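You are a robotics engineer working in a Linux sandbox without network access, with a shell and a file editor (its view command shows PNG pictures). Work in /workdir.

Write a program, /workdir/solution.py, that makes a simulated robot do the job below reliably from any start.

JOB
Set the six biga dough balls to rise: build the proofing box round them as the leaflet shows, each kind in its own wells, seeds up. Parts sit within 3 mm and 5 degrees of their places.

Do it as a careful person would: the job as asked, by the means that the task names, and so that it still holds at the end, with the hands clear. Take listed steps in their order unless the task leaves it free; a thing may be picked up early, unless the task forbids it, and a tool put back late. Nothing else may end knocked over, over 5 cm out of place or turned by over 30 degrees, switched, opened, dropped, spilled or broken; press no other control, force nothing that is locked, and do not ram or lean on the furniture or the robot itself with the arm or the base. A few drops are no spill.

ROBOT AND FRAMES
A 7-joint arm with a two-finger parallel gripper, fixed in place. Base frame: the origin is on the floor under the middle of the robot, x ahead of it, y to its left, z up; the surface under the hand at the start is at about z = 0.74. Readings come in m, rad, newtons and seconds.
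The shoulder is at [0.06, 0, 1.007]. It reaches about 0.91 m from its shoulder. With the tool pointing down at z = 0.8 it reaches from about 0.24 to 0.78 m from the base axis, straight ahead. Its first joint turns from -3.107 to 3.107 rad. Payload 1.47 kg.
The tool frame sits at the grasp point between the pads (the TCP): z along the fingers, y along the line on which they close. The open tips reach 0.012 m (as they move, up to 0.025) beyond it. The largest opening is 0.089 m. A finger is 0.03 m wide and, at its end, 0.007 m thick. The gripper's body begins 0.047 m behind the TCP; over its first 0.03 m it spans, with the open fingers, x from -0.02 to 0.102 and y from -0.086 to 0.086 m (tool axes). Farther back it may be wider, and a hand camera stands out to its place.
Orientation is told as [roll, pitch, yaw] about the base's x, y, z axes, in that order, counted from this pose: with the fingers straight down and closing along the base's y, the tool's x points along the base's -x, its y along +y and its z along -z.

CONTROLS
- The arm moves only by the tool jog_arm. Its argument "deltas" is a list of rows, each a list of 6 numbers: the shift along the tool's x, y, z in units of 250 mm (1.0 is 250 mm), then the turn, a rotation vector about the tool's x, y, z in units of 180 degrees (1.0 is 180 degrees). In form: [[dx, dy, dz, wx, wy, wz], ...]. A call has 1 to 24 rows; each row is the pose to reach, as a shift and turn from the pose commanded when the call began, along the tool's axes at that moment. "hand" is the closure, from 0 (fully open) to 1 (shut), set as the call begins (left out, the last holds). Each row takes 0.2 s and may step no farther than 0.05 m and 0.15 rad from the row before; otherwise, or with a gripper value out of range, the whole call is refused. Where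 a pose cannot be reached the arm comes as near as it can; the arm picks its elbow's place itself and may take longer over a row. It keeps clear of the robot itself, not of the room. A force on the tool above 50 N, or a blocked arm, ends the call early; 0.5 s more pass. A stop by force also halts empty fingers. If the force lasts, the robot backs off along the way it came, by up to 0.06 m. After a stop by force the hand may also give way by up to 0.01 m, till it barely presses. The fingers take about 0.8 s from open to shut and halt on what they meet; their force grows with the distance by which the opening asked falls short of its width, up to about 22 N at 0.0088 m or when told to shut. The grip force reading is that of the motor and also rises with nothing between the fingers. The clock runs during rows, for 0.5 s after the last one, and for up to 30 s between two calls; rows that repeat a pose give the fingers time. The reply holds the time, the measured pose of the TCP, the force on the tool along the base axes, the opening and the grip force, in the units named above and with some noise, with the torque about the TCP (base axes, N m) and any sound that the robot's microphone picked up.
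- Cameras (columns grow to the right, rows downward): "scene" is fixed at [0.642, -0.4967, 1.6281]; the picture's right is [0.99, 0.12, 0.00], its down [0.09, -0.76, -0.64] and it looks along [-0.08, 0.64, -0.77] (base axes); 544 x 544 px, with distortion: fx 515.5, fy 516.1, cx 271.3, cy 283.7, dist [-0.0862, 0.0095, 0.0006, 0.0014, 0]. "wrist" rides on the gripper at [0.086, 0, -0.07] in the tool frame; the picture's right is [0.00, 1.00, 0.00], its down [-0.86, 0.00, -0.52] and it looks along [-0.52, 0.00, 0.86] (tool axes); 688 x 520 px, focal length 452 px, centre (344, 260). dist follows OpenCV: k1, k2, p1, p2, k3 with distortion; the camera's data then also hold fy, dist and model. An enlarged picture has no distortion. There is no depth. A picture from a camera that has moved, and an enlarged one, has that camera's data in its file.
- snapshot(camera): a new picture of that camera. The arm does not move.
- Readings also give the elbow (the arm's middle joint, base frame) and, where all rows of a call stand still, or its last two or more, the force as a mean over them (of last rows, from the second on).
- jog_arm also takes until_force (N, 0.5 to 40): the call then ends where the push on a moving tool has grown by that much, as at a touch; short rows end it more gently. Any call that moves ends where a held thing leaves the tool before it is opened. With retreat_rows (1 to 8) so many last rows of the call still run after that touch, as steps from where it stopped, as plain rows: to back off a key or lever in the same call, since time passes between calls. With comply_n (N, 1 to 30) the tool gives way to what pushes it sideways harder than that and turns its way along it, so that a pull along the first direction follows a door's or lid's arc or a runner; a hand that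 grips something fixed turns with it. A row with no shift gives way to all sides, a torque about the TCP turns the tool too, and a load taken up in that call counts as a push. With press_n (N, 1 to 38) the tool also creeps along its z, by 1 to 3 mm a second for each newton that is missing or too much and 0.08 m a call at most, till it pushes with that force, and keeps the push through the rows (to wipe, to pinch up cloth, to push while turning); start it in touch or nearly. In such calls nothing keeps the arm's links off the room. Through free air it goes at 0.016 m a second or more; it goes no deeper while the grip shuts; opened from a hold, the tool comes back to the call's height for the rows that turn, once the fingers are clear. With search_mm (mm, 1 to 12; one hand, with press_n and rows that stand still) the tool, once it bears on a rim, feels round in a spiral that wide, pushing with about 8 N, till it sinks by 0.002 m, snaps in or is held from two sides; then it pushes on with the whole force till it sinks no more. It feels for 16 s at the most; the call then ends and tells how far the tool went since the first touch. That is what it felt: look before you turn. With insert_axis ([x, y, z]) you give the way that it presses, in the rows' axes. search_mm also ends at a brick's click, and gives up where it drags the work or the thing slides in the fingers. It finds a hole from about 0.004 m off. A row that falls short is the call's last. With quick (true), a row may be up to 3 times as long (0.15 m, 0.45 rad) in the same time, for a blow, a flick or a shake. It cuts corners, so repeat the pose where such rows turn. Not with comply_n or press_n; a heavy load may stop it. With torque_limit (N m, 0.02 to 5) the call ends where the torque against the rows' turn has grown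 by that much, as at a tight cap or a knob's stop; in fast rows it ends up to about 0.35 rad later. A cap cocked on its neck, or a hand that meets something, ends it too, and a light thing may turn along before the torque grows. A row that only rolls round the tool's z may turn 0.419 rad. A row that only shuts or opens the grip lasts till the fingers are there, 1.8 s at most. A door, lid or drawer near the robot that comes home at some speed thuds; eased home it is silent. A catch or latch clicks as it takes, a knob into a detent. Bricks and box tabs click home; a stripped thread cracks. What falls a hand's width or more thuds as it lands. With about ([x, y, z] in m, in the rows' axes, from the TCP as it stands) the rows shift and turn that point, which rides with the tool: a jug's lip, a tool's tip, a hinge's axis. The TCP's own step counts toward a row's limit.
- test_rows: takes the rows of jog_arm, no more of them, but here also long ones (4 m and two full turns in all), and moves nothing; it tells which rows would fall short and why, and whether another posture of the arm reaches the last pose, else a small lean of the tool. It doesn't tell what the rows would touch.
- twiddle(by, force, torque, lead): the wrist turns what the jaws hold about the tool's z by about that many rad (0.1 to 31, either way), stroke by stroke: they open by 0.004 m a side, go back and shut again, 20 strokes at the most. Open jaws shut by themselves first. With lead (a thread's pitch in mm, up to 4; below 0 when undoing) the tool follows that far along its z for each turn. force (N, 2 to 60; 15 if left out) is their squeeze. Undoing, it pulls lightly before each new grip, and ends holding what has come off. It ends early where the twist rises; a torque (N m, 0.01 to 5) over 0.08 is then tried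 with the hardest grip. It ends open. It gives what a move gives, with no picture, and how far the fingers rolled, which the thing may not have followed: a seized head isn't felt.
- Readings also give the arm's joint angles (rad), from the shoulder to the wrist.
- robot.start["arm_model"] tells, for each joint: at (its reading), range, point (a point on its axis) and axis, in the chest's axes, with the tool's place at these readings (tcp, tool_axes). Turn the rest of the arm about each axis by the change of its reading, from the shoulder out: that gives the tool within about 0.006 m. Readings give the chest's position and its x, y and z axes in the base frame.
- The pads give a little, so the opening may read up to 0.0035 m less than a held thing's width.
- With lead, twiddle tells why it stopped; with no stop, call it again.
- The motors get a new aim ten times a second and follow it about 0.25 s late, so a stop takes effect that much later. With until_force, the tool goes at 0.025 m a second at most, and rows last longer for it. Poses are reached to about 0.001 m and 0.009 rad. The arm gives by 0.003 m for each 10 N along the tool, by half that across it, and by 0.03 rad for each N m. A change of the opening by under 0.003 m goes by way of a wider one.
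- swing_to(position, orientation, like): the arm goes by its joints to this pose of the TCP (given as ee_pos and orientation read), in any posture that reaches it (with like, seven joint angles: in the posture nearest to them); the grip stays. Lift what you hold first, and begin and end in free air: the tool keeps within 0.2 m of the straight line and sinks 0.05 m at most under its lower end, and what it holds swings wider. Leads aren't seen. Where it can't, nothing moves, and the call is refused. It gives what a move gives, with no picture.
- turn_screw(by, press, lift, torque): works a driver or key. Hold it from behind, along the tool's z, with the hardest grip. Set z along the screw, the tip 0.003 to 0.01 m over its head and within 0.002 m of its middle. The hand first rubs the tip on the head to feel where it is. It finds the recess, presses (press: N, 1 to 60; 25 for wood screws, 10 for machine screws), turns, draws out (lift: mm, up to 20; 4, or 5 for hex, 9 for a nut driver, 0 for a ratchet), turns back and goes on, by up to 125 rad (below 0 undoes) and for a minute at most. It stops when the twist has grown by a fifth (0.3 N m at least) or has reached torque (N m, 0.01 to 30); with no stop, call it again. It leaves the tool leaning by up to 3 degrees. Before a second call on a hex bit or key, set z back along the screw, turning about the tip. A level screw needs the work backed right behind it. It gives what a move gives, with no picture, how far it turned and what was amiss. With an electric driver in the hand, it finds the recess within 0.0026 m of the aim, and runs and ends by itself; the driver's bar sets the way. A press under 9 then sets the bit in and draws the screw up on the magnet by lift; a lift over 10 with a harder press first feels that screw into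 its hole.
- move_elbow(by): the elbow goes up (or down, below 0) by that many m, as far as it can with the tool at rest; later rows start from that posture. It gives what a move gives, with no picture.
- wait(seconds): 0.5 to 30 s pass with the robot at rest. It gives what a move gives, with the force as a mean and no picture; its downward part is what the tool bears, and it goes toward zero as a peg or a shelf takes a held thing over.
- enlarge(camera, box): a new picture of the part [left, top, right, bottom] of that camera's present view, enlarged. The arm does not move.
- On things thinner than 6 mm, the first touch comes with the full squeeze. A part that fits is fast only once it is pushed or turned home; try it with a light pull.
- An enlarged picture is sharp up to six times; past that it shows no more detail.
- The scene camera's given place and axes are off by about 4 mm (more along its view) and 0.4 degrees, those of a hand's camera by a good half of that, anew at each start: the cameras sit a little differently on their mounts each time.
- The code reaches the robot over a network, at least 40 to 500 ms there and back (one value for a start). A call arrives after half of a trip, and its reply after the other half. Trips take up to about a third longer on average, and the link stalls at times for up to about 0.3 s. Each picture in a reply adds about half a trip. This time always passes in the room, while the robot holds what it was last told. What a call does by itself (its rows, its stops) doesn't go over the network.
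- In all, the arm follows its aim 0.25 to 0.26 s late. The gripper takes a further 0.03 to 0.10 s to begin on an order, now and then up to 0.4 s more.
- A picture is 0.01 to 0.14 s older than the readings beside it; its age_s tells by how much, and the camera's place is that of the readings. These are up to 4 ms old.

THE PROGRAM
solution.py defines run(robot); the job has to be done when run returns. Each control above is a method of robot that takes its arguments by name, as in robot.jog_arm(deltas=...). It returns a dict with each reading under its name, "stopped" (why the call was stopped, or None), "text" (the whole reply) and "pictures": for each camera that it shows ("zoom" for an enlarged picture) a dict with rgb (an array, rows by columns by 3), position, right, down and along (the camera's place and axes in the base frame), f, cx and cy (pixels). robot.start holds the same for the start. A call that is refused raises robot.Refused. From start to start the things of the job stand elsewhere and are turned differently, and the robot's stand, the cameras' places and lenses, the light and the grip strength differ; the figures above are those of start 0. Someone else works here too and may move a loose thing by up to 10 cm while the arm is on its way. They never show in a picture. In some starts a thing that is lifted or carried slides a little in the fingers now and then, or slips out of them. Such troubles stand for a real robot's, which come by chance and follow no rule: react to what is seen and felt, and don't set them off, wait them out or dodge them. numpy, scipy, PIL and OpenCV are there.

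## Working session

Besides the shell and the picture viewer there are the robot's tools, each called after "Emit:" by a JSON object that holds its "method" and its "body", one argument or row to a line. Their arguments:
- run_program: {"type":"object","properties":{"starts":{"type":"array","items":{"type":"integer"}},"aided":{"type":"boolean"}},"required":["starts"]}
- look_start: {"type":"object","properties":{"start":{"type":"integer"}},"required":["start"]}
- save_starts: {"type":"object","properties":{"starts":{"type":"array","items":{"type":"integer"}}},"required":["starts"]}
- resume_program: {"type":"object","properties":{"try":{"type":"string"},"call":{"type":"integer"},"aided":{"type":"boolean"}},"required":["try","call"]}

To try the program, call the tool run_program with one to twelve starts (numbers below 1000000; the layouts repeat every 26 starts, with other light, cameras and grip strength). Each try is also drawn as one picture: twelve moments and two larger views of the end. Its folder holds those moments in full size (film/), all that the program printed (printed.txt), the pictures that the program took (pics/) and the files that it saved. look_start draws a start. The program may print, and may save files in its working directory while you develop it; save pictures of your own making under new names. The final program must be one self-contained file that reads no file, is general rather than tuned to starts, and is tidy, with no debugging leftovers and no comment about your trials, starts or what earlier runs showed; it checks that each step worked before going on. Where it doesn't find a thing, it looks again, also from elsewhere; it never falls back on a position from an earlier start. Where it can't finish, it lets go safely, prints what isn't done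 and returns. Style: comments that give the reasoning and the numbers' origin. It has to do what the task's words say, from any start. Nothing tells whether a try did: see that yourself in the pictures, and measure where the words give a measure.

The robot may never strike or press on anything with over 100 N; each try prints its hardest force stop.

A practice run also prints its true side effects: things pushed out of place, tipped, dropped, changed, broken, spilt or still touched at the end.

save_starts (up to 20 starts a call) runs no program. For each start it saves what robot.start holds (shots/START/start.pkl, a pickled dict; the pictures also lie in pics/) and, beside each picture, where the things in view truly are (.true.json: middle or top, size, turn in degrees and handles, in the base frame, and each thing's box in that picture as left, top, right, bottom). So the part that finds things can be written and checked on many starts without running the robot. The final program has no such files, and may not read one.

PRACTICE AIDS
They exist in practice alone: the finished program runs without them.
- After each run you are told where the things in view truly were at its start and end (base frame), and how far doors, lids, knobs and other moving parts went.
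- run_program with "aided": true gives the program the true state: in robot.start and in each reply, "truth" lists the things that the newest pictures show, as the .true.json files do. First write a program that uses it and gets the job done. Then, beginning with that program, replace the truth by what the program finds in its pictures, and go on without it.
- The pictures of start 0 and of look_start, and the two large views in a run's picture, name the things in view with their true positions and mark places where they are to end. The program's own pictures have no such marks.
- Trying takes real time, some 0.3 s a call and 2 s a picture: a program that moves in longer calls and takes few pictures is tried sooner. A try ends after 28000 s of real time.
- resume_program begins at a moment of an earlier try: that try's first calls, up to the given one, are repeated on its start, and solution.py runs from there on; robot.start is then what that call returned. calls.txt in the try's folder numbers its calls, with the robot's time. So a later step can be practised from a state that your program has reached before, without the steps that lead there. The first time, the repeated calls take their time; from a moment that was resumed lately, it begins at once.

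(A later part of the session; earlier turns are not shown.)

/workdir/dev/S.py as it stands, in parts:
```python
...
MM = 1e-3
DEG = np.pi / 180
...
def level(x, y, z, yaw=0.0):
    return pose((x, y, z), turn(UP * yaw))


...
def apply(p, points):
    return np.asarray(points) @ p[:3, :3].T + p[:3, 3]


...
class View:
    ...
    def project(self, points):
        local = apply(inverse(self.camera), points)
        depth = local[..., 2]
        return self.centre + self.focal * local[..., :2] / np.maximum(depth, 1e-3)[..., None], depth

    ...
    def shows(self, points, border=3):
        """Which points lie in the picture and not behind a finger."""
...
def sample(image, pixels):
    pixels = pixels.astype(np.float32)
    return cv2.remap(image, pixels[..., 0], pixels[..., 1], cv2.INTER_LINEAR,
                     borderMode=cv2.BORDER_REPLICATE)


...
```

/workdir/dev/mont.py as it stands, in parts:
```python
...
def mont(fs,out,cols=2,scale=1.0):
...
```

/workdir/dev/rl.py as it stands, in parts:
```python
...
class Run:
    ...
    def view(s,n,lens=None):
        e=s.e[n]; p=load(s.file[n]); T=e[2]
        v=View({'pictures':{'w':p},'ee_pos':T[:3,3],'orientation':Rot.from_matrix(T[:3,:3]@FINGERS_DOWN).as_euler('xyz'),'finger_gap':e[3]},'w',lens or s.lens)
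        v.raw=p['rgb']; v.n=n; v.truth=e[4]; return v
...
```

Emit:
{"method": "run_program", "body": {
  "starts": [44,45,46,47,48,49,50,51],
  "aided": true
}}

```text
start 44: the program ran to its end; ended at 38 s after 30 calls; force stops 0; side effects: none; picture: runs/018_start44/film.png
truly, at the start (base frame, m): proofing box base middle [0.423, 0.382, 0.799], turned -43.0 degrees; terracotta warming tile middle [0.319, 0.242, 0.748], turned -49.0 degrees; roll pan middle [0.686, 0.232, 0.752], turned -49.0 degrees; wooden rail middle [0.476, 0.519, 0.75], turned -42.0 degrees; wooden rail middle [0.533, 0.543, 0.75], turned 140.0 degrees; floured dough ball middle [0.557, -0.035, 0.763], turned -31.0 degrees; floured dough ball middle [0.613, 0.1, 0.77], turned 17.0 degrees; poppy seed dough ball middle [0.554, 0.17, 0.77], turned 80.0 degrees; poppy seed dough ball middle [0.248, 0.351, 0.758], turned -102.0 degrees; flax seed dough ball middle [0.66, -0.042, 0.758], turned -104.0 degrees; flax seed dough ball middle [0.433, 0.177, 0.758], turned 46.0 degrees; short side pane middle [0.27, 0.616, 0.797], turned -26.0 degrees; short side pane middle [0.287, 0.652, 0.797], turned -26.0 degrees; long side pane middle [0.305, 0.688, 0.797], turned -26.0 degrees; long side pane middle [0.323, 0.724, 0.797], turned -26.0 degrees; proofing box lid middle [0.139, 0.52, 0.759], turned -49.0 degrees
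truly, at the end (base frame, m): proofing box base middle [0.423, 0.382, 0.799], turned -43.0 degrees; terracotta warming tile middle [0.319, 0.242, 0.748], turned -49.0 degrees; roll pan middle [0.686, 0.232, 0.752], turned -49.0 degrees; wooden rail middle [0.476, 0.519, 0.75], turned -42.0 degrees; wooden rail middle [0.533, 0.543, 0.75], turned 140.0 degrees; floured dough ball middle [0.557, -0.035, 0.763], turned -31.0 degrees; floured dough ball middle [0.613, 0.1, 0.77], turned 17.0 degrees; poppy seed dough ball middle [0.554, 0.17, 0.77], turned 80.0 degrees; poppy seed dough ball middle [0.248, 0.351, 0.758], turned -102.0 degrees; flax seed dough ball middle [0.66, -0.042, 0.758], turned -104.0 degrees; flax seed dough ball middle [0.433, 0.177, 0.758], turned 46.0 degrees; short side pane middle [0.27, 0.616, 0.797], turned -26.0 degrees; short side pane middle [0.287, 0.652, 0.797], turned -26.0 degrees; long side pane middle [0.305, 0.688, 0.797], turned -26.0 degrees; long side pane middle [0.323, 0.724, 0.797], turned -26.0 degrees; proofing box lid middle [0.139, 0.52, 0.759], turned -49.0 degrees

start 45: the program ran to its end; ended at 37 s after 30 calls; force stops 0; side effects: none; picture: runs/018_start45/film.png
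truly, at the start (base frame, m): proofing box base middle [0.426, 0.299, 0.799], turned -45.0 degrees; terracotta warming tile middle [0.274, 0.234, 0.748], turned -31.0 degrees; roll pan middle [0.696, 0.197, 0.752], turned -39.0 degrees; wooden rail middle [0.55, 0.383, 0.75], turned 122.0 degrees; wooden rail middle [0.262, 0.358, 0.75], turned 44.0 degrees; floured dough ball middle [0.537, -0.008, 0.77], turned 93.0 degrees; floured dough ball middle [0.846, -0.009, 0.758], turned 141.0 degrees; poppy seed dough ball middle [0.665, -0.087, 0.758], turned -138.0 degrees; poppy seed dough ball middle [0.459, 0.03, 0.77], turned -162.0 degrees; flax seed dough ball middle [0.716, -0.015, 0.758], turned -96.0 degrees; flax seed dough ball middle [0.578, 0.098, 0.77], turned 92.0 degrees; short side pane middle [0.277, 0.567, 0.797], turned -17.0 degrees; short side pane middle [0.288, 0.605, 0.797], turned -17.0 degrees; long side pane middle [0.3, 0.644, 0.797], turned -17.0 degrees; long side pane middle [0.312, 0.682, 0.797], turned -17.0 degrees; proofing box lid middle [0.124, 0.459, 0.759], turned -49.0 degrees
truly, at the end (base frame, m): proofing box base middle [0.426, 0.299, 0.799], turned -45.0 degrees; terracotta warming tile middle [0.274, 0.234, 0.748], turned -31.0 degrees; roll pan middle [0.696, 0.197, 0.752], turned -39.0 degrees; wooden rail middle [0.55, 0.383, 0.75], turned 122.0 degrees; wooden rail middle [0.262, 0.358, 0.75], turned 44.0 degrees; floured dough ball middle [0.537, -0.008, 0.77], turned 93.0 degrees; floured dough ball middle [0.846, -0.009, 0.758], turned 141.0 degrees; poppy seed dough ball middle [0.665, -0.087, 0.758], turned -138.0 degrees; poppy seed dough ball middle [0.459, 0.03, 0.77], turned -162.0 degrees; flax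 seed dough ball middle [0.716, -0.015, 0.758], turned -96.0 degrees; flax seed dough ball middle [0.578, 0.098, 0.77], turned 92.0 degrees; short side pane middle [0.277, 0.567, 0.797], turned -17.0 degrees; short side pane middle [0.288, 0.605, 0.797], turned -17.0 degrees; long side pane middle [0.3, 0.644, 0.797], turned -17.0 degrees; long side pane middle [0.312, 0.682, 0.797], turned -17.0 degrees; proofing box lid middle [0.124, 0.459, 0.759], turned -49.0 degrees

start 46: the program ran to its end; ended at 43 s after 30 calls; force stops 0; side effects: none; picture: runs/018_start46/film.png
truly, at the start (base frame, m): proofing box base middle [0.422, 0.365, 0.799], turned -44.0 degrees; terracotta warming tile middle [0.282, 0.278, 0.748], turned -49.0 degrees; roll pan middle [0.697, 0.226, 0.752], turned -45.0 degrees; wooden rail middle [0.516, 0.457, 0.75], turned -51.0 degrees; wooden rail middle [0.572, 0.545, 0.75], turned -38.0 degrees; floured dough ball middle [0.386, 0.165, 0.758], turned 67.0 degrees; floured dough ball middle [0.595, 0.051, 0.77], turned -118.0 degrees; poppy seed dough ball middle [0.456, 0.115, 0.77], turned 105.0 degrees; poppy seed dough ball middle [0.762, 0.342, 0.758], turned -172.0 degrees; flax seed dough ball middle [0.748, 0.045, 0.758], turned 96.0 degrees; flax seed dough ball middle [0.564, -0.032, 0.764], turned 125.0 degrees; short side pane middle [0.267, 0.604, 0.797], turned -37.0 degrees; short side pane middle [0.291, 0.636, 0.797], turned -37.0 degrees; long side pane middle [0.315, 0.668, 0.797], turned -37.0 degrees; long side pane middle [0.339, 0.7, 0.797], turned -37.0 degrees; proofing box lid middle [0.141, 0.519, 0.759], turned -42.0 degrees
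truly, at the end (base frame, m): proofing box base middle [0.422, 0.365, 0.799], turned -44.0 degrees; terracotta warming tile middle [0.282, 0.278, 0.748], turned -49.0 degrees; roll pan middle [0.697, 0.226, 0.752], turned -45.0 degrees; wooden rail middle [0.516, 0.457, 0.75], turned -51.0 degrees; wooden rail middle [0.572, 0.545, 0.75], turned -38.0 degrees; floured dough ball middle [0.386, 0.165, 0.758], turned 67.0 degrees; floured dough ball middle [0.595, 0.051, 0.77], turned -118.0 degrees; poppy seed dough ball middle [0.456, 0.115, 0.77], turned 105.0 degrees; poppy seed dough ball middle [0.762, 0.342, 0.758], turned -172.0 degrees; flax seed dough ball middle [0.748, 0.045, 0.758], turned 96.0 degrees; flax seed dough ball middle [0.564, -0.032, 0.764], turned 125.0 degrees; short side pane middle [0.267, 0.604, 0.797], turned -37.0 degrees; short side pane middle [0.291, 0.636, 0.797], turned -37.0 degrees; long side pane middle [0.315, 0.668, 0.797], turned -37.0 degrees; long side pane middle [0.339, 0.7, 0.797], turned -37.0 degrees; proofing box lid middle [0.141, 0.519, 0.759], turned -42.0 degrees

start 47: the program ran to its end; ended at 39 s after 30 calls; force stops 0; side effects: none; picture: runs/018_start47/film.png
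truly, at the start (base frame, m): proofing box base middle [0.519, 0.067, 0.799], turned -88.0 degrees; terracotta warming tile middle [0.345, 0.063, 0.748], turned -91.0 degrees; roll pan middle [0.595, -0.217, 0.752], turned -92.0 degrees; wooden rail middle [0.648, 0.122, 0.75], turned -87.0 degrees; wooden rail middle [0.693, 0.06, 0.75], turned -90.0 degrees; floured dough ball middle [0.345, 0.186, 0.758], turned 18.0 degrees; floured dough ball middle [0.33, -0.334, 0.764], turned -18.0 degrees; poppy seed dough ball middle [0.467, -0.326, 0.77], turned 137.0 degrees; poppy seed dough ball middle [0.37, -0.064, 0.758], turned -43.0 degrees; flax seed dough ball middle [0.53, -0.456, 0.758], turned 170.0 degrees; flax seed dough ball middle [0.328, -0.172, 0.763], turned -109.0 degrees; short side pane middle [0.569, 0.393, 0.797], turned -82.0 degrees; short side pane middle [0.609, 0.399, 0.797], turned -82.0 degrees; long side pane middle [0.648, 0.404, 0.797], turned -82.0 degrees; long side pane middle [0.688, 0.41, 0.797], turned -82.0 degrees; proofing box lid middle [0.427, 0.372, 0.759], turned -93.0 degrees
truly, at the end (base frame, m): proofing box base middle [0.519, 0.067, 0.799], turned -88.0 degrees; terracotta warming tile middle [0.345, 0.063, 0.748], turned -91.0 degrees; roll pan middle [0.595, -0.217, 0.752], turned -92.0 degrees; wooden rail middle [0.648, 0.122, 0.75], turned -87.0 degrees; wooden rail middle [0.693, 0.06, 0.75], turned -90.0 degrees; floured dough ball middle [0.345, 0.186, 0.758], turned 18.0 degrees; floured dough ball middle [0.33, -0.334, 0.764], turned -18.0 degrees; poppy seed dough ball middle [0.467, -0.326, 0.77], turned 137.0 degrees; poppy seed dough ball middle [0.37, -0.064, 0.758], turned -43.0 degrees;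 flax seed dough ball middle [0.53, -0.456, 0.758], turned 170.0 degrees; flax seed dough ball middle [0.328, -0.172, 0.763], turned -109.0 degrees; short side pane middle [0.569, 0.393, 0.797], turned -82.0 degrees; short side pane middle [0.609, 0.399, 0.797], turned -82.0 degrees; long side pane middle [0.648, 0.404, 0.797], turned -82.0 degrees; long side pane middle [0.688, 0.41, 0.797], turned -82.0 degrees; proofing box lid middle [0.427, 0.372, 0.759], turned -93.0 degrees

start 48: the program ran to its end; ended at 48 s after 32 calls; force stops 0; side effects: none; picture: runs/018_start48/film.png
truly, at the start (base frame, m): proofing box base middle [0.474, -0.027, 0.799], turned -89.0 degrees; terracotta warming tile middle [0.324, 0.018, 0.748], turned 94.0 degrees; roll pan middle [0.546, -0.303, 0.752], turned -89.0 degrees; wooden rail middle [0.6, -0.048, 0.75], turned -90.0 degrees; wooden rail middle [0.65, -0.006, 0.75], turned 78.0 degrees; floured dough ball middle [0.297, -0.282, 0.77], turned 165.0 degrees; floured dough ball middle [0.368, -0.363, 0.77], turned 40.0 degrees; poppy seed dough ball middle [0.398, -0.493, 0.758], turned 158.0 degrees; poppy seed dough ball middle [0.425, -0.252, 0.77], turned 156.0 degrees; flax seed dough ball middle [0.284, -0.484, 0.758], turned -79.0 degrees; flax seed dough ball middle [0.35, -0.191, 0.764], turned 166.0 degrees; short side pane middle [0.513, 0.223, 0.797], turned -87.0 degrees; short side pane middle [0.553, 0.225, 0.797], turned -87.0 degrees; long side pane middle [0.593, 0.227, 0.797], turned -87.0 degrees; long side pane middle [0.633, 0.229, 0.797], turned -87.0 degrees; proofing box lid middle [0.382, 0.286, 0.759], turned -91.0 degrees
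truly, at the end (base frame, m): proofing box base middle [0.474, -0.027, 0.799], turned -89.0 degrees; terracotta warming tile middle [0.324, 0.018, 0.748], turned 94.0 degrees; roll pan middle [0.546, -0.303, 0.752], turned -89.0 degrees; wooden rail middle [0.6, -0.048, 0.75], turned -90.0 degrees; wooden rail middle [0.65, -0.006, 0.75], turned 78.0 degrees; floured dough ball middle [0.297, -0.282, 0.77], turned 165.0 degrees; floured dough ball middle [0.368, -0.363, 0.77], turned 40.0 degrees; poppy seed dough ball middle [0.398, -0.493, 0.758], turned 158.0 degrees; poppy seed dough ball middle [0.425, -0.252, 0.77], turned 156.0 degrees; flax seed dough ball middle [0.284, -0.484, 0.758], turned -79.0 degrees; flax seed dough ball middle [0.35, -0.191, 0.764], turned 166.0 degrees; short side pane middle [0.513, 0.223, 0.797], turned -87.0 degrees; short side pane middle [0.553, 0.225, 0.797], turned -87.0 degrees; long side pane middle [0.593, 0.227, 0.797], turned -87.0 degrees; long side pane middle [0.633, 0.229, 0.797], turned -87.0 degrees; proofing box lid middle [0.382, 0.286, 0.759], turned -91.0 degrees

start 49: the program ran to its end; ended at 38 s after 30 calls; force stops 0; side effects: none; picture: runs/018_start49/film.png
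truly, at the start (base frame, m): proofing box base middle [0.32, 0.405, 0.799], turned -45.0 degrees; terracotta warming tile middle [0.164, 0.338, 0.748], turned 122.0 degrees; roll pan middle [0.621, 0.293, 0.752], turned -46.0 degrees; wooden rail middle [0.386, 0.536, 0.75], turned 137.0 degrees; wooden rail middle [0.481, 0.554, 0.75], turned -47.0 degrees; floured dough ball middle [0.308, 0.142, 0.763], turned 106.0 degrees; floured dough ball middle [0.704, 0.066, 0.758], turned -122.0 degrees; poppy seed dough ball middle [0.4, 0.128, 0.77], turned -52.0 degrees; poppy seed dough ball middle [0.516, 0.146, 0.77], turned -146.0 degrees; flax seed dough ball middle [0.475, -0.026, 0.762], turned -75.0 degrees; flax seed dough ball middle [0.272, 0.238, 0.758], turned -30.0 degrees; short side pane middle [0.196, 0.655, 0.797], turned -33.0 degrees; short side pane middle [0.218, 0.689, 0.797], turned -33.0 degrees; long side pane middle [0.24, 0.722, 0.797], turned -33.0 degrees; long side pane middle [0.262, 0.755, 0.797], turned -33.0 degrees; proofing box lid middle [0.035, 0.58, 0.759], turned -57.0 degrees
truly, at the end (base frame, m): proofing box base middle [0.32, 0.405, 0.799], turned -45.0 degrees; terracotta warming tile middle [0.164, 0.338, 0.748], turned 122.0 degrees; roll pan middle [0.621, 0.293, 0.752], turned -46.0 degrees; wooden rail middle [0.386, 0.536, 0.75], turned 137.0 degrees; wooden rail middle [0.481, 0.554, 0.75], turned -47.0 degrees; floured dough ball middle [0.308, 0.142, 0.763], turned 106.0 degrees; floured dough ball middle [0.704, 0.066, 0.758], turned -122.0 degrees; poppy seed dough ball middle [0.4, 0.128, 0.77], turned -52.0 degrees; poppy seed dough ball middle [0.516, 0.146, 0.77], turned -146.0 degrees; flax seed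 dough ball middle [0.475, -0.026, 0.762], turned -75.0 degrees; flax seed dough ball middle [0.272, 0.238, 0.758], turned -30.0 degrees; short side pane middle [0.196, 0.655, 0.797], turned -33.0 degrees; short side pane middle [0.218, 0.689, 0.797], turned -33.0 degrees; long side pane middle [0.24, 0.722, 0.797], turned -33.0 degrees; long side pane middle [0.262, 0.755, 0.797], turned -33.0 degrees; proofing box lid middle [0.035, 0.58, 0.759], turned -57.0 degrees

start 50: the program ran to its end; ended at 39 s after 30 calls; force stops 0; side effects: none; picture: runs/018_start50/film.png
truly, at the start (base frame, m): proofing box base middle [0.409, 0.323, 0.799], turned -43.0 degrees; terracotta warming tile middle [0.281, 0.22, 0.748], turned 155.0 degrees; roll pan middle [0.645, 0.202, 0.752], turned -46.0 degrees; wooden rail middle [0.519, 0.384, 0.75], turned -45.0 degrees; wooden rail middle [0.598, 0.404, 0.75], turned -37.0 degrees; floured dough ball middle [0.467, 0.042, 0.77], turned -98.0 degrees; floured dough ball middle [0.745, 0.263, 0.758], turned -48.0 degrees; poppy seed dough ball middle [0.565, 0.093, 0.77], turned -9.0 degrees; poppy seed dough ball middle [0.57, -0.105, 0.758], turned 142.0 degrees; flax seed dough ball middle [0.64, -0.06, 0.758], turned -129.0 degrees; flax seed dough ball middle [0.744, -0.037, 0.758], turned 76.0 degrees; short side pane middle [0.262, 0.561, 0.797], turned -56.0 degrees; short side pane middle [0.296, 0.583, 0.797], turned -56.0 degrees; long side pane middle [0.362, 0.627, 0.797], turned -56.0 degrees; proofing box lid middle [0.133, 0.453, 0.759], turned -48.0 degrees; dial thermometer middle [0.885, 0.207, 0.753], turned -66.0 degrees
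truly, at the end (base frame, m): proofing box base middle [0.409, 0.323, 0.799], turned -43.0 degrees; terracotta warming tile middle [0.281, 0.22, 0.748], turned 155.0 degrees; roll pan middle [0.645, 0.202, 0.752], turned -46.0 degrees; wooden rail middle [0.519, 0.384, 0.75], turned -45.0 degrees; wooden rail middle [0.598, 0.404, 0.75], turned -37.0 degrees; floured dough ball middle [0.467, 0.042, 0.77], turned -98.0 degrees; floured dough ball middle [0.745, 0.263, 0.758], turned -48.0 degrees; poppy seed dough ball middle [0.565, 0.093, 0.77], turned -9.0 degrees; poppy seed dough ball middle [0.57, -0.105, 0.758], turned 142.0 degrees; flax seed dough ball middle [0.64, -0.06, 0.758], turned -129.0 degrees; flax seed dough ball middle [0.744, -0.037, 0.758], turned 76.0 degrees; short side pane middle [0.262, 0.561, 0.797], turned -56.0 degrees; long side pane middle [0.329, 0.605, 0.797], turned -56.0 degrees; long side pane middle [0.362, 0.627, 0.797], turned -56.0 degrees; proofing box lid middle [0.133, 0.453, 0.759], turned -48.0 degrees; dial thermometer middle [0.885, 0.207, 0.753], turned -66.0 degrees

start 51: the program ran to its end; ended at 40 s after 28 calls; force stops 0; side effects: none; picture: runs/018_start51/film.png
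truly, at the start (base frame, m): proofing box base middle [0.305, 0.42, 0.799], turned -47.0 degrees; terracotta warming tile middle [0.197, 0.315, 0.748], turned -54.0 degrees; roll pan middle [0.579, 0.305, 0.752], turned 138.0 degrees; wooden rail middle [0.408, 0.615, 0.75], turned -41.0 degrees; floured dough ball middle [0.308, 0.197, 0.763], turned 56.0 degrees; floured dough ball middle [0.682, 0.037, 0.758], turned -144.0 degrees; poppy seed dough ball middle [0.383, 0.136, 0.77], turned 62.0 degrees; poppy seed dough ball middle [0.735, 0.194, 0.758], turned -49.0 degrees; flax seed dough ball middle [0.466, 0.165, 0.77], turned 92.0 degrees; flax seed dough ball middle [0.61, -0.004, 0.758], turned -73.0 degrees; short side pane middle [0.129, 0.67, 0.797], turned -43.0 degrees; short side pane middle [0.156, 0.7, 0.797], turned -43.0 degrees; long side pane middle [0.183, 0.729, 0.797], turned -43.0 degrees; long side pane middle [0.21, 0.759, 0.797], turned -43.0 degrees; proofing box lid middle [0.034, 0.574, 0.759], turned -45.0 degrees; dial thermometer middle [0.535, -0.034, 0.753], turned 115.0 degrees
truly, at the end (base frame, m): proofing box base middle [0.305, 0.42, 0.799], turned -47.0 degrees; terracotta warming tile middle [0.197, 0.315, 0.748], turned -54.0 degrees; roll pan middle [0.579, 0.305, 0.752], turned 138.0 degrees; wooden rail middle [0.415, 0.523, 0.75], turned -45.0 degrees; wooden rail middle [0.408, 0.615, 0.75], turned -41.0 degrees; floured dough ball middle [0.308, 0.197, 0.763], turned 56.0 degrees; floured dough ball middle [0.682, 0.037, 0.758], turned -144.0 degrees; poppy seed dough ball middle [0.383, 0.136, 0.77], turned 62.0 degrees; poppy seed dough ball middle [0.735, 0.194, 0.758], turned -49.0 degrees; flax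 seed dough ball middle [0.466, 0.165, 0.77], turned 92.0 degrees; flax seed dough ball middle [0.61, -0.004, 0.758], turned -73.0 degrees; short side pane middle [0.129, 0.67, 0.797], turned -43.0 degrees; short side pane middle [0.156, 0.7, 0.797], turned -43.0 degrees; long side pane middle [0.183, 0.729, 0.797], turned -43.0 degrees; long side pane middle [0.21, 0.759, 0.797], turned -43.0 degrees; proofing box lid middle [0.034, 0.574, 0.759], turned -45.0 degrees
```

```bash
cd /workdir; cat > dev/sv.py <<'E'
from rl import *
STARTS=list(range(26,52))
class Survey(Run):
    def __init__(s,n):
        super().__init__(glob.glob('runs/01[678]_start%d'%n)[0]); s.n=n
        g=lambda k:[e for e in s.log if e[0]==k]
        s.ns=g('nsurvey')[0][1]; s.truth=g('truth')[0][1]; s.hover=[(e[1],e[2]) for e in g('hover')]
        s.state=g('state')[0][1]; s.nums=[e[1] for e in s.V]
    def survey(s,lens=None): return [s.view(n,lens) for n in s.nums[:s.ns]]
    def calib(s,lens=None): return [s.view(n,lens) for n in s.nums[s.ns:s.ns+5]]
    def true(s,name): return [t for t in s.truth if name in t['name']]
def crop(v,P,mm,size=160):
    px,d=v.project(np.array(P)); r=mm*MM*v.focal[0]/d
    M=np.array([[2*r/size,0,px[0]-r],[0,2*r/size,px[1]-r]])
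    return cv2.warpAffine(v.raw,M,(size,size),flags=cv2.INTER_CUBIC|cv2.WARP_INVERSE_MAP)
E
cat > dev/t17.py <<'E'
from sv import *
ims=[]
for n in STARTS:
    s=Survey(n)
    for name in ('floured d','poppy','flax','dial'):
        h=[(k,t) for k,t in s.hover if name in t['name']]
        if not h: ims.append(np.zeros((125,125,3),np.uint8)); continue
        k,t=h[0]; I=Image.fromarray(crop(s.view(k),t['centre'],55 if name=='dial' else 36,125)); ImageDraw.Draw(I).text((1,1),'%d t%d'%(n,t['tilt']),fill='yellow'); ims.append(np.array(I))
mont(ims,'v/a.png',12)
E
python3 dev/t17.py
```

```text
(no output)
```

View /workdir/v/a.png

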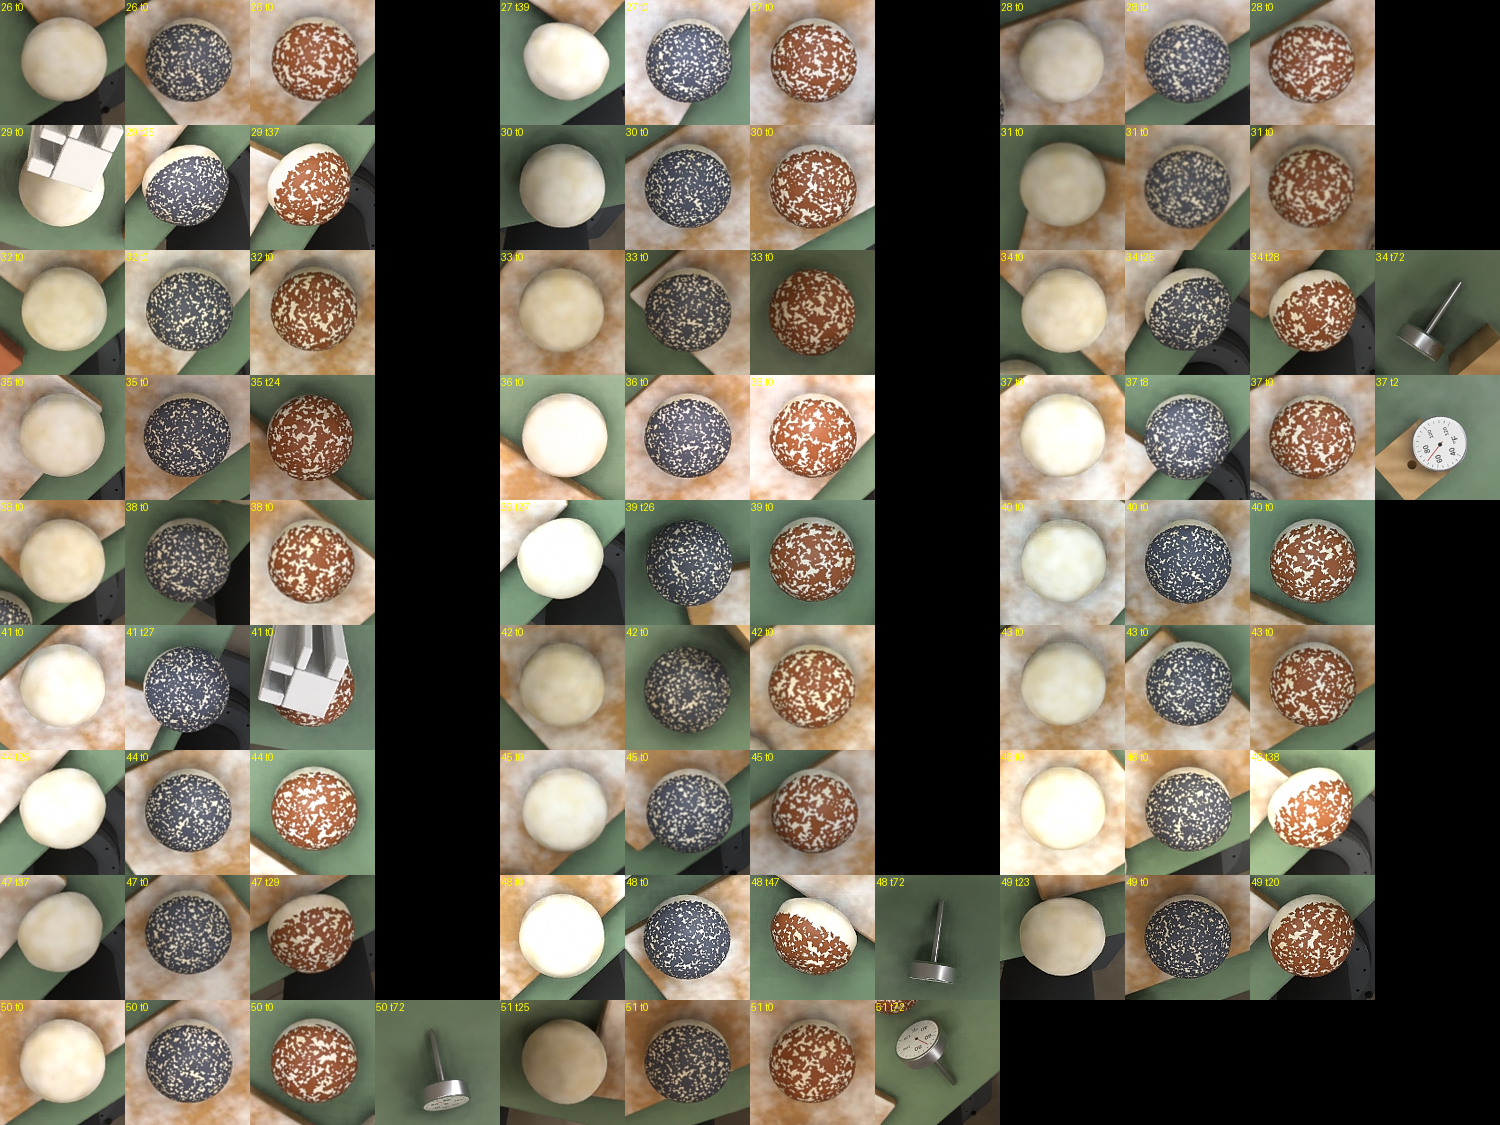

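```bash
cd /workdir; cat > dev/t18.py <<'E'
from sv import *
def tones(v):
    L=np.log(v.rgb+4); r,g,b=L.transpose(2,0,1)
    green=(g-r>.06)&(g-b>.06)&(v.free>0)
    t=np.median(L[green],0); D=L-t
    return np.dstack([D[...,0]-D[...,1],D[...,2]-D[...,1],D[...,1]]),np.exp(t)-4
G=lambda x,y,z:np.array([(a,b,z) for a in x for b in y])*MM
ls=np.linspace
P={'box base':G(ls(-90,90,7),ls(-75,75,7),20),'tile':G(ls(-50,50,5),ls(-20,20,3),17),'roll pan':G(ls(-90,90,13),ls(-60,60,9),5),'rail':G(ls(-80,80,9),[0],20),
 'lid':G(ls(-100,100,7),[-83,83],13.7),'long side':G(ls(-90,90,9),[0],97),'board':G(ls(-110,110,9),ls(-70,70,7),12),'block':G([-15,15],[-15,15],65),
 'floured d':G(ls(-12,12,5),ls(-12,12,5),30),'poppy':G(ls(-12,12,5),ls(-12,12,5),30),'flax':G(ls(-12,12,5),ls(-12,12,5),30)}
S_={k:[] for k in P}; T=[]; M={k:[] for k in P}
for n in STARTS:
    s=Survey(n)
    for v in s.survey():
        F,t=tones(v); T.append(t)
        for k,p in P.items():
            for tr in s.true(k):
                w=level(*tr['centre'][:2],tr['centre'][2]-tr['size'][2]/2,tr['yaw']*DEG); q=apply(w,p); ok=v.shows(q)
                if ok.mean()>.9:
                    x=sample(F,v.project(q[ok])[0][None])[0]; S_[k].append(x); M[k].append(np.median(x,0))
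T=np.array(T); print('table',np.percentile(T,[2,50,98],axis=0).round().tolist(), np.percentile(np.log(T[:,[0,2]]/T[:,1:2]),[0,50,100],axis=0).round(2).tolist())
for k in P:
    x=np.vstack(S_[k]); m=np.array(M[k]); print('%-10s'%k,len(m),*['|px %5.2f %5.2f %5.2f med %5.2f %5.2f'%(*np.percentile(x[:,i],[5,50,95]),*np.percentile(m[:,i],[3,97])) for i in range(3)])
ims=[]
for n in (29,48):
    s=Survey(n); ims+=[v.raw for v in s.survey()[1:5]]
mont(ims,'v/a.png',4,.55)
E
python3 dev/t18.py
```

```text
table [[67.0, 76.0, 56.0], [88.0, 103.0, 80.0], [135.0, 155.0, 128.0]] [[-0.22, -0.34], [-0.15, -0.25], [-0.09, -0.14]]
box base   75 |px  0.15  0.17  0.18 med  0.13  0.18 |px  0.16  0.18  0.22 med  0.16  0.22 |px  0.23  0.64  0.85 med  0.42  0.87
tile       44 |px  0.67  0.71  0.75 med  0.68  0.72 |px -0.19 -0.16 -0.13 med -0.18 -0.14 |px -0.21 -0.09  0.09 med -0.21  0.06
roll pan   72 |px  0.12  0.16  0.19 med  0.12  0.19 |px  0.16  0.21  0.25 med  0.17  0.24 |px -0.29  0.37  0.83 med  0.10  0.84
rail       146 |px  0.35  0.39  0.42 med  0.36  0.42 |px -0.23 -0.16 -0.09 med -0.21 -0.09 |px  0.05  0.24  0.48 med  0.06  0.47
lid        45 |px -0.26 -0.22 -0.10 med -0.25 -0.16 |px  0.33  0.37  0.40 med  0.34  0.40 |px -0.06  0.09  0.28 med -0.04  0.24
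long side  90 |px -0.24 -0.18 -0.08 med -0.23 -0.09 |px  0.32  0.36  0.38 med  0.32  0.38 |px -0.09  0.06  0.20 med -0.07  0.18Traceback (most recent call last):
  File "/workdir/dev/t18.py", line 24, in <module>
    x=np.vstack(S_[k]); m=np.array(M[k]); print('%-10s'%k,len(m),*['|px %5.2f %5.2f %5.2f med %5.2f %5.2f'%(*np.percentile(x[:,i],[5,50,95]),*np.percentile(m[:,i],[3,97])) for i in range(3)])
    return _nx.concatenate(arrs, 0, dtype=dtype, casting=casting)
           ~~~~~~~~~~~~~~~^^^^^^^^^^^^^^^^^^^^^^^^^^^^^^^^^^^^^^^
ValueError: need at least one array to concatenate
```

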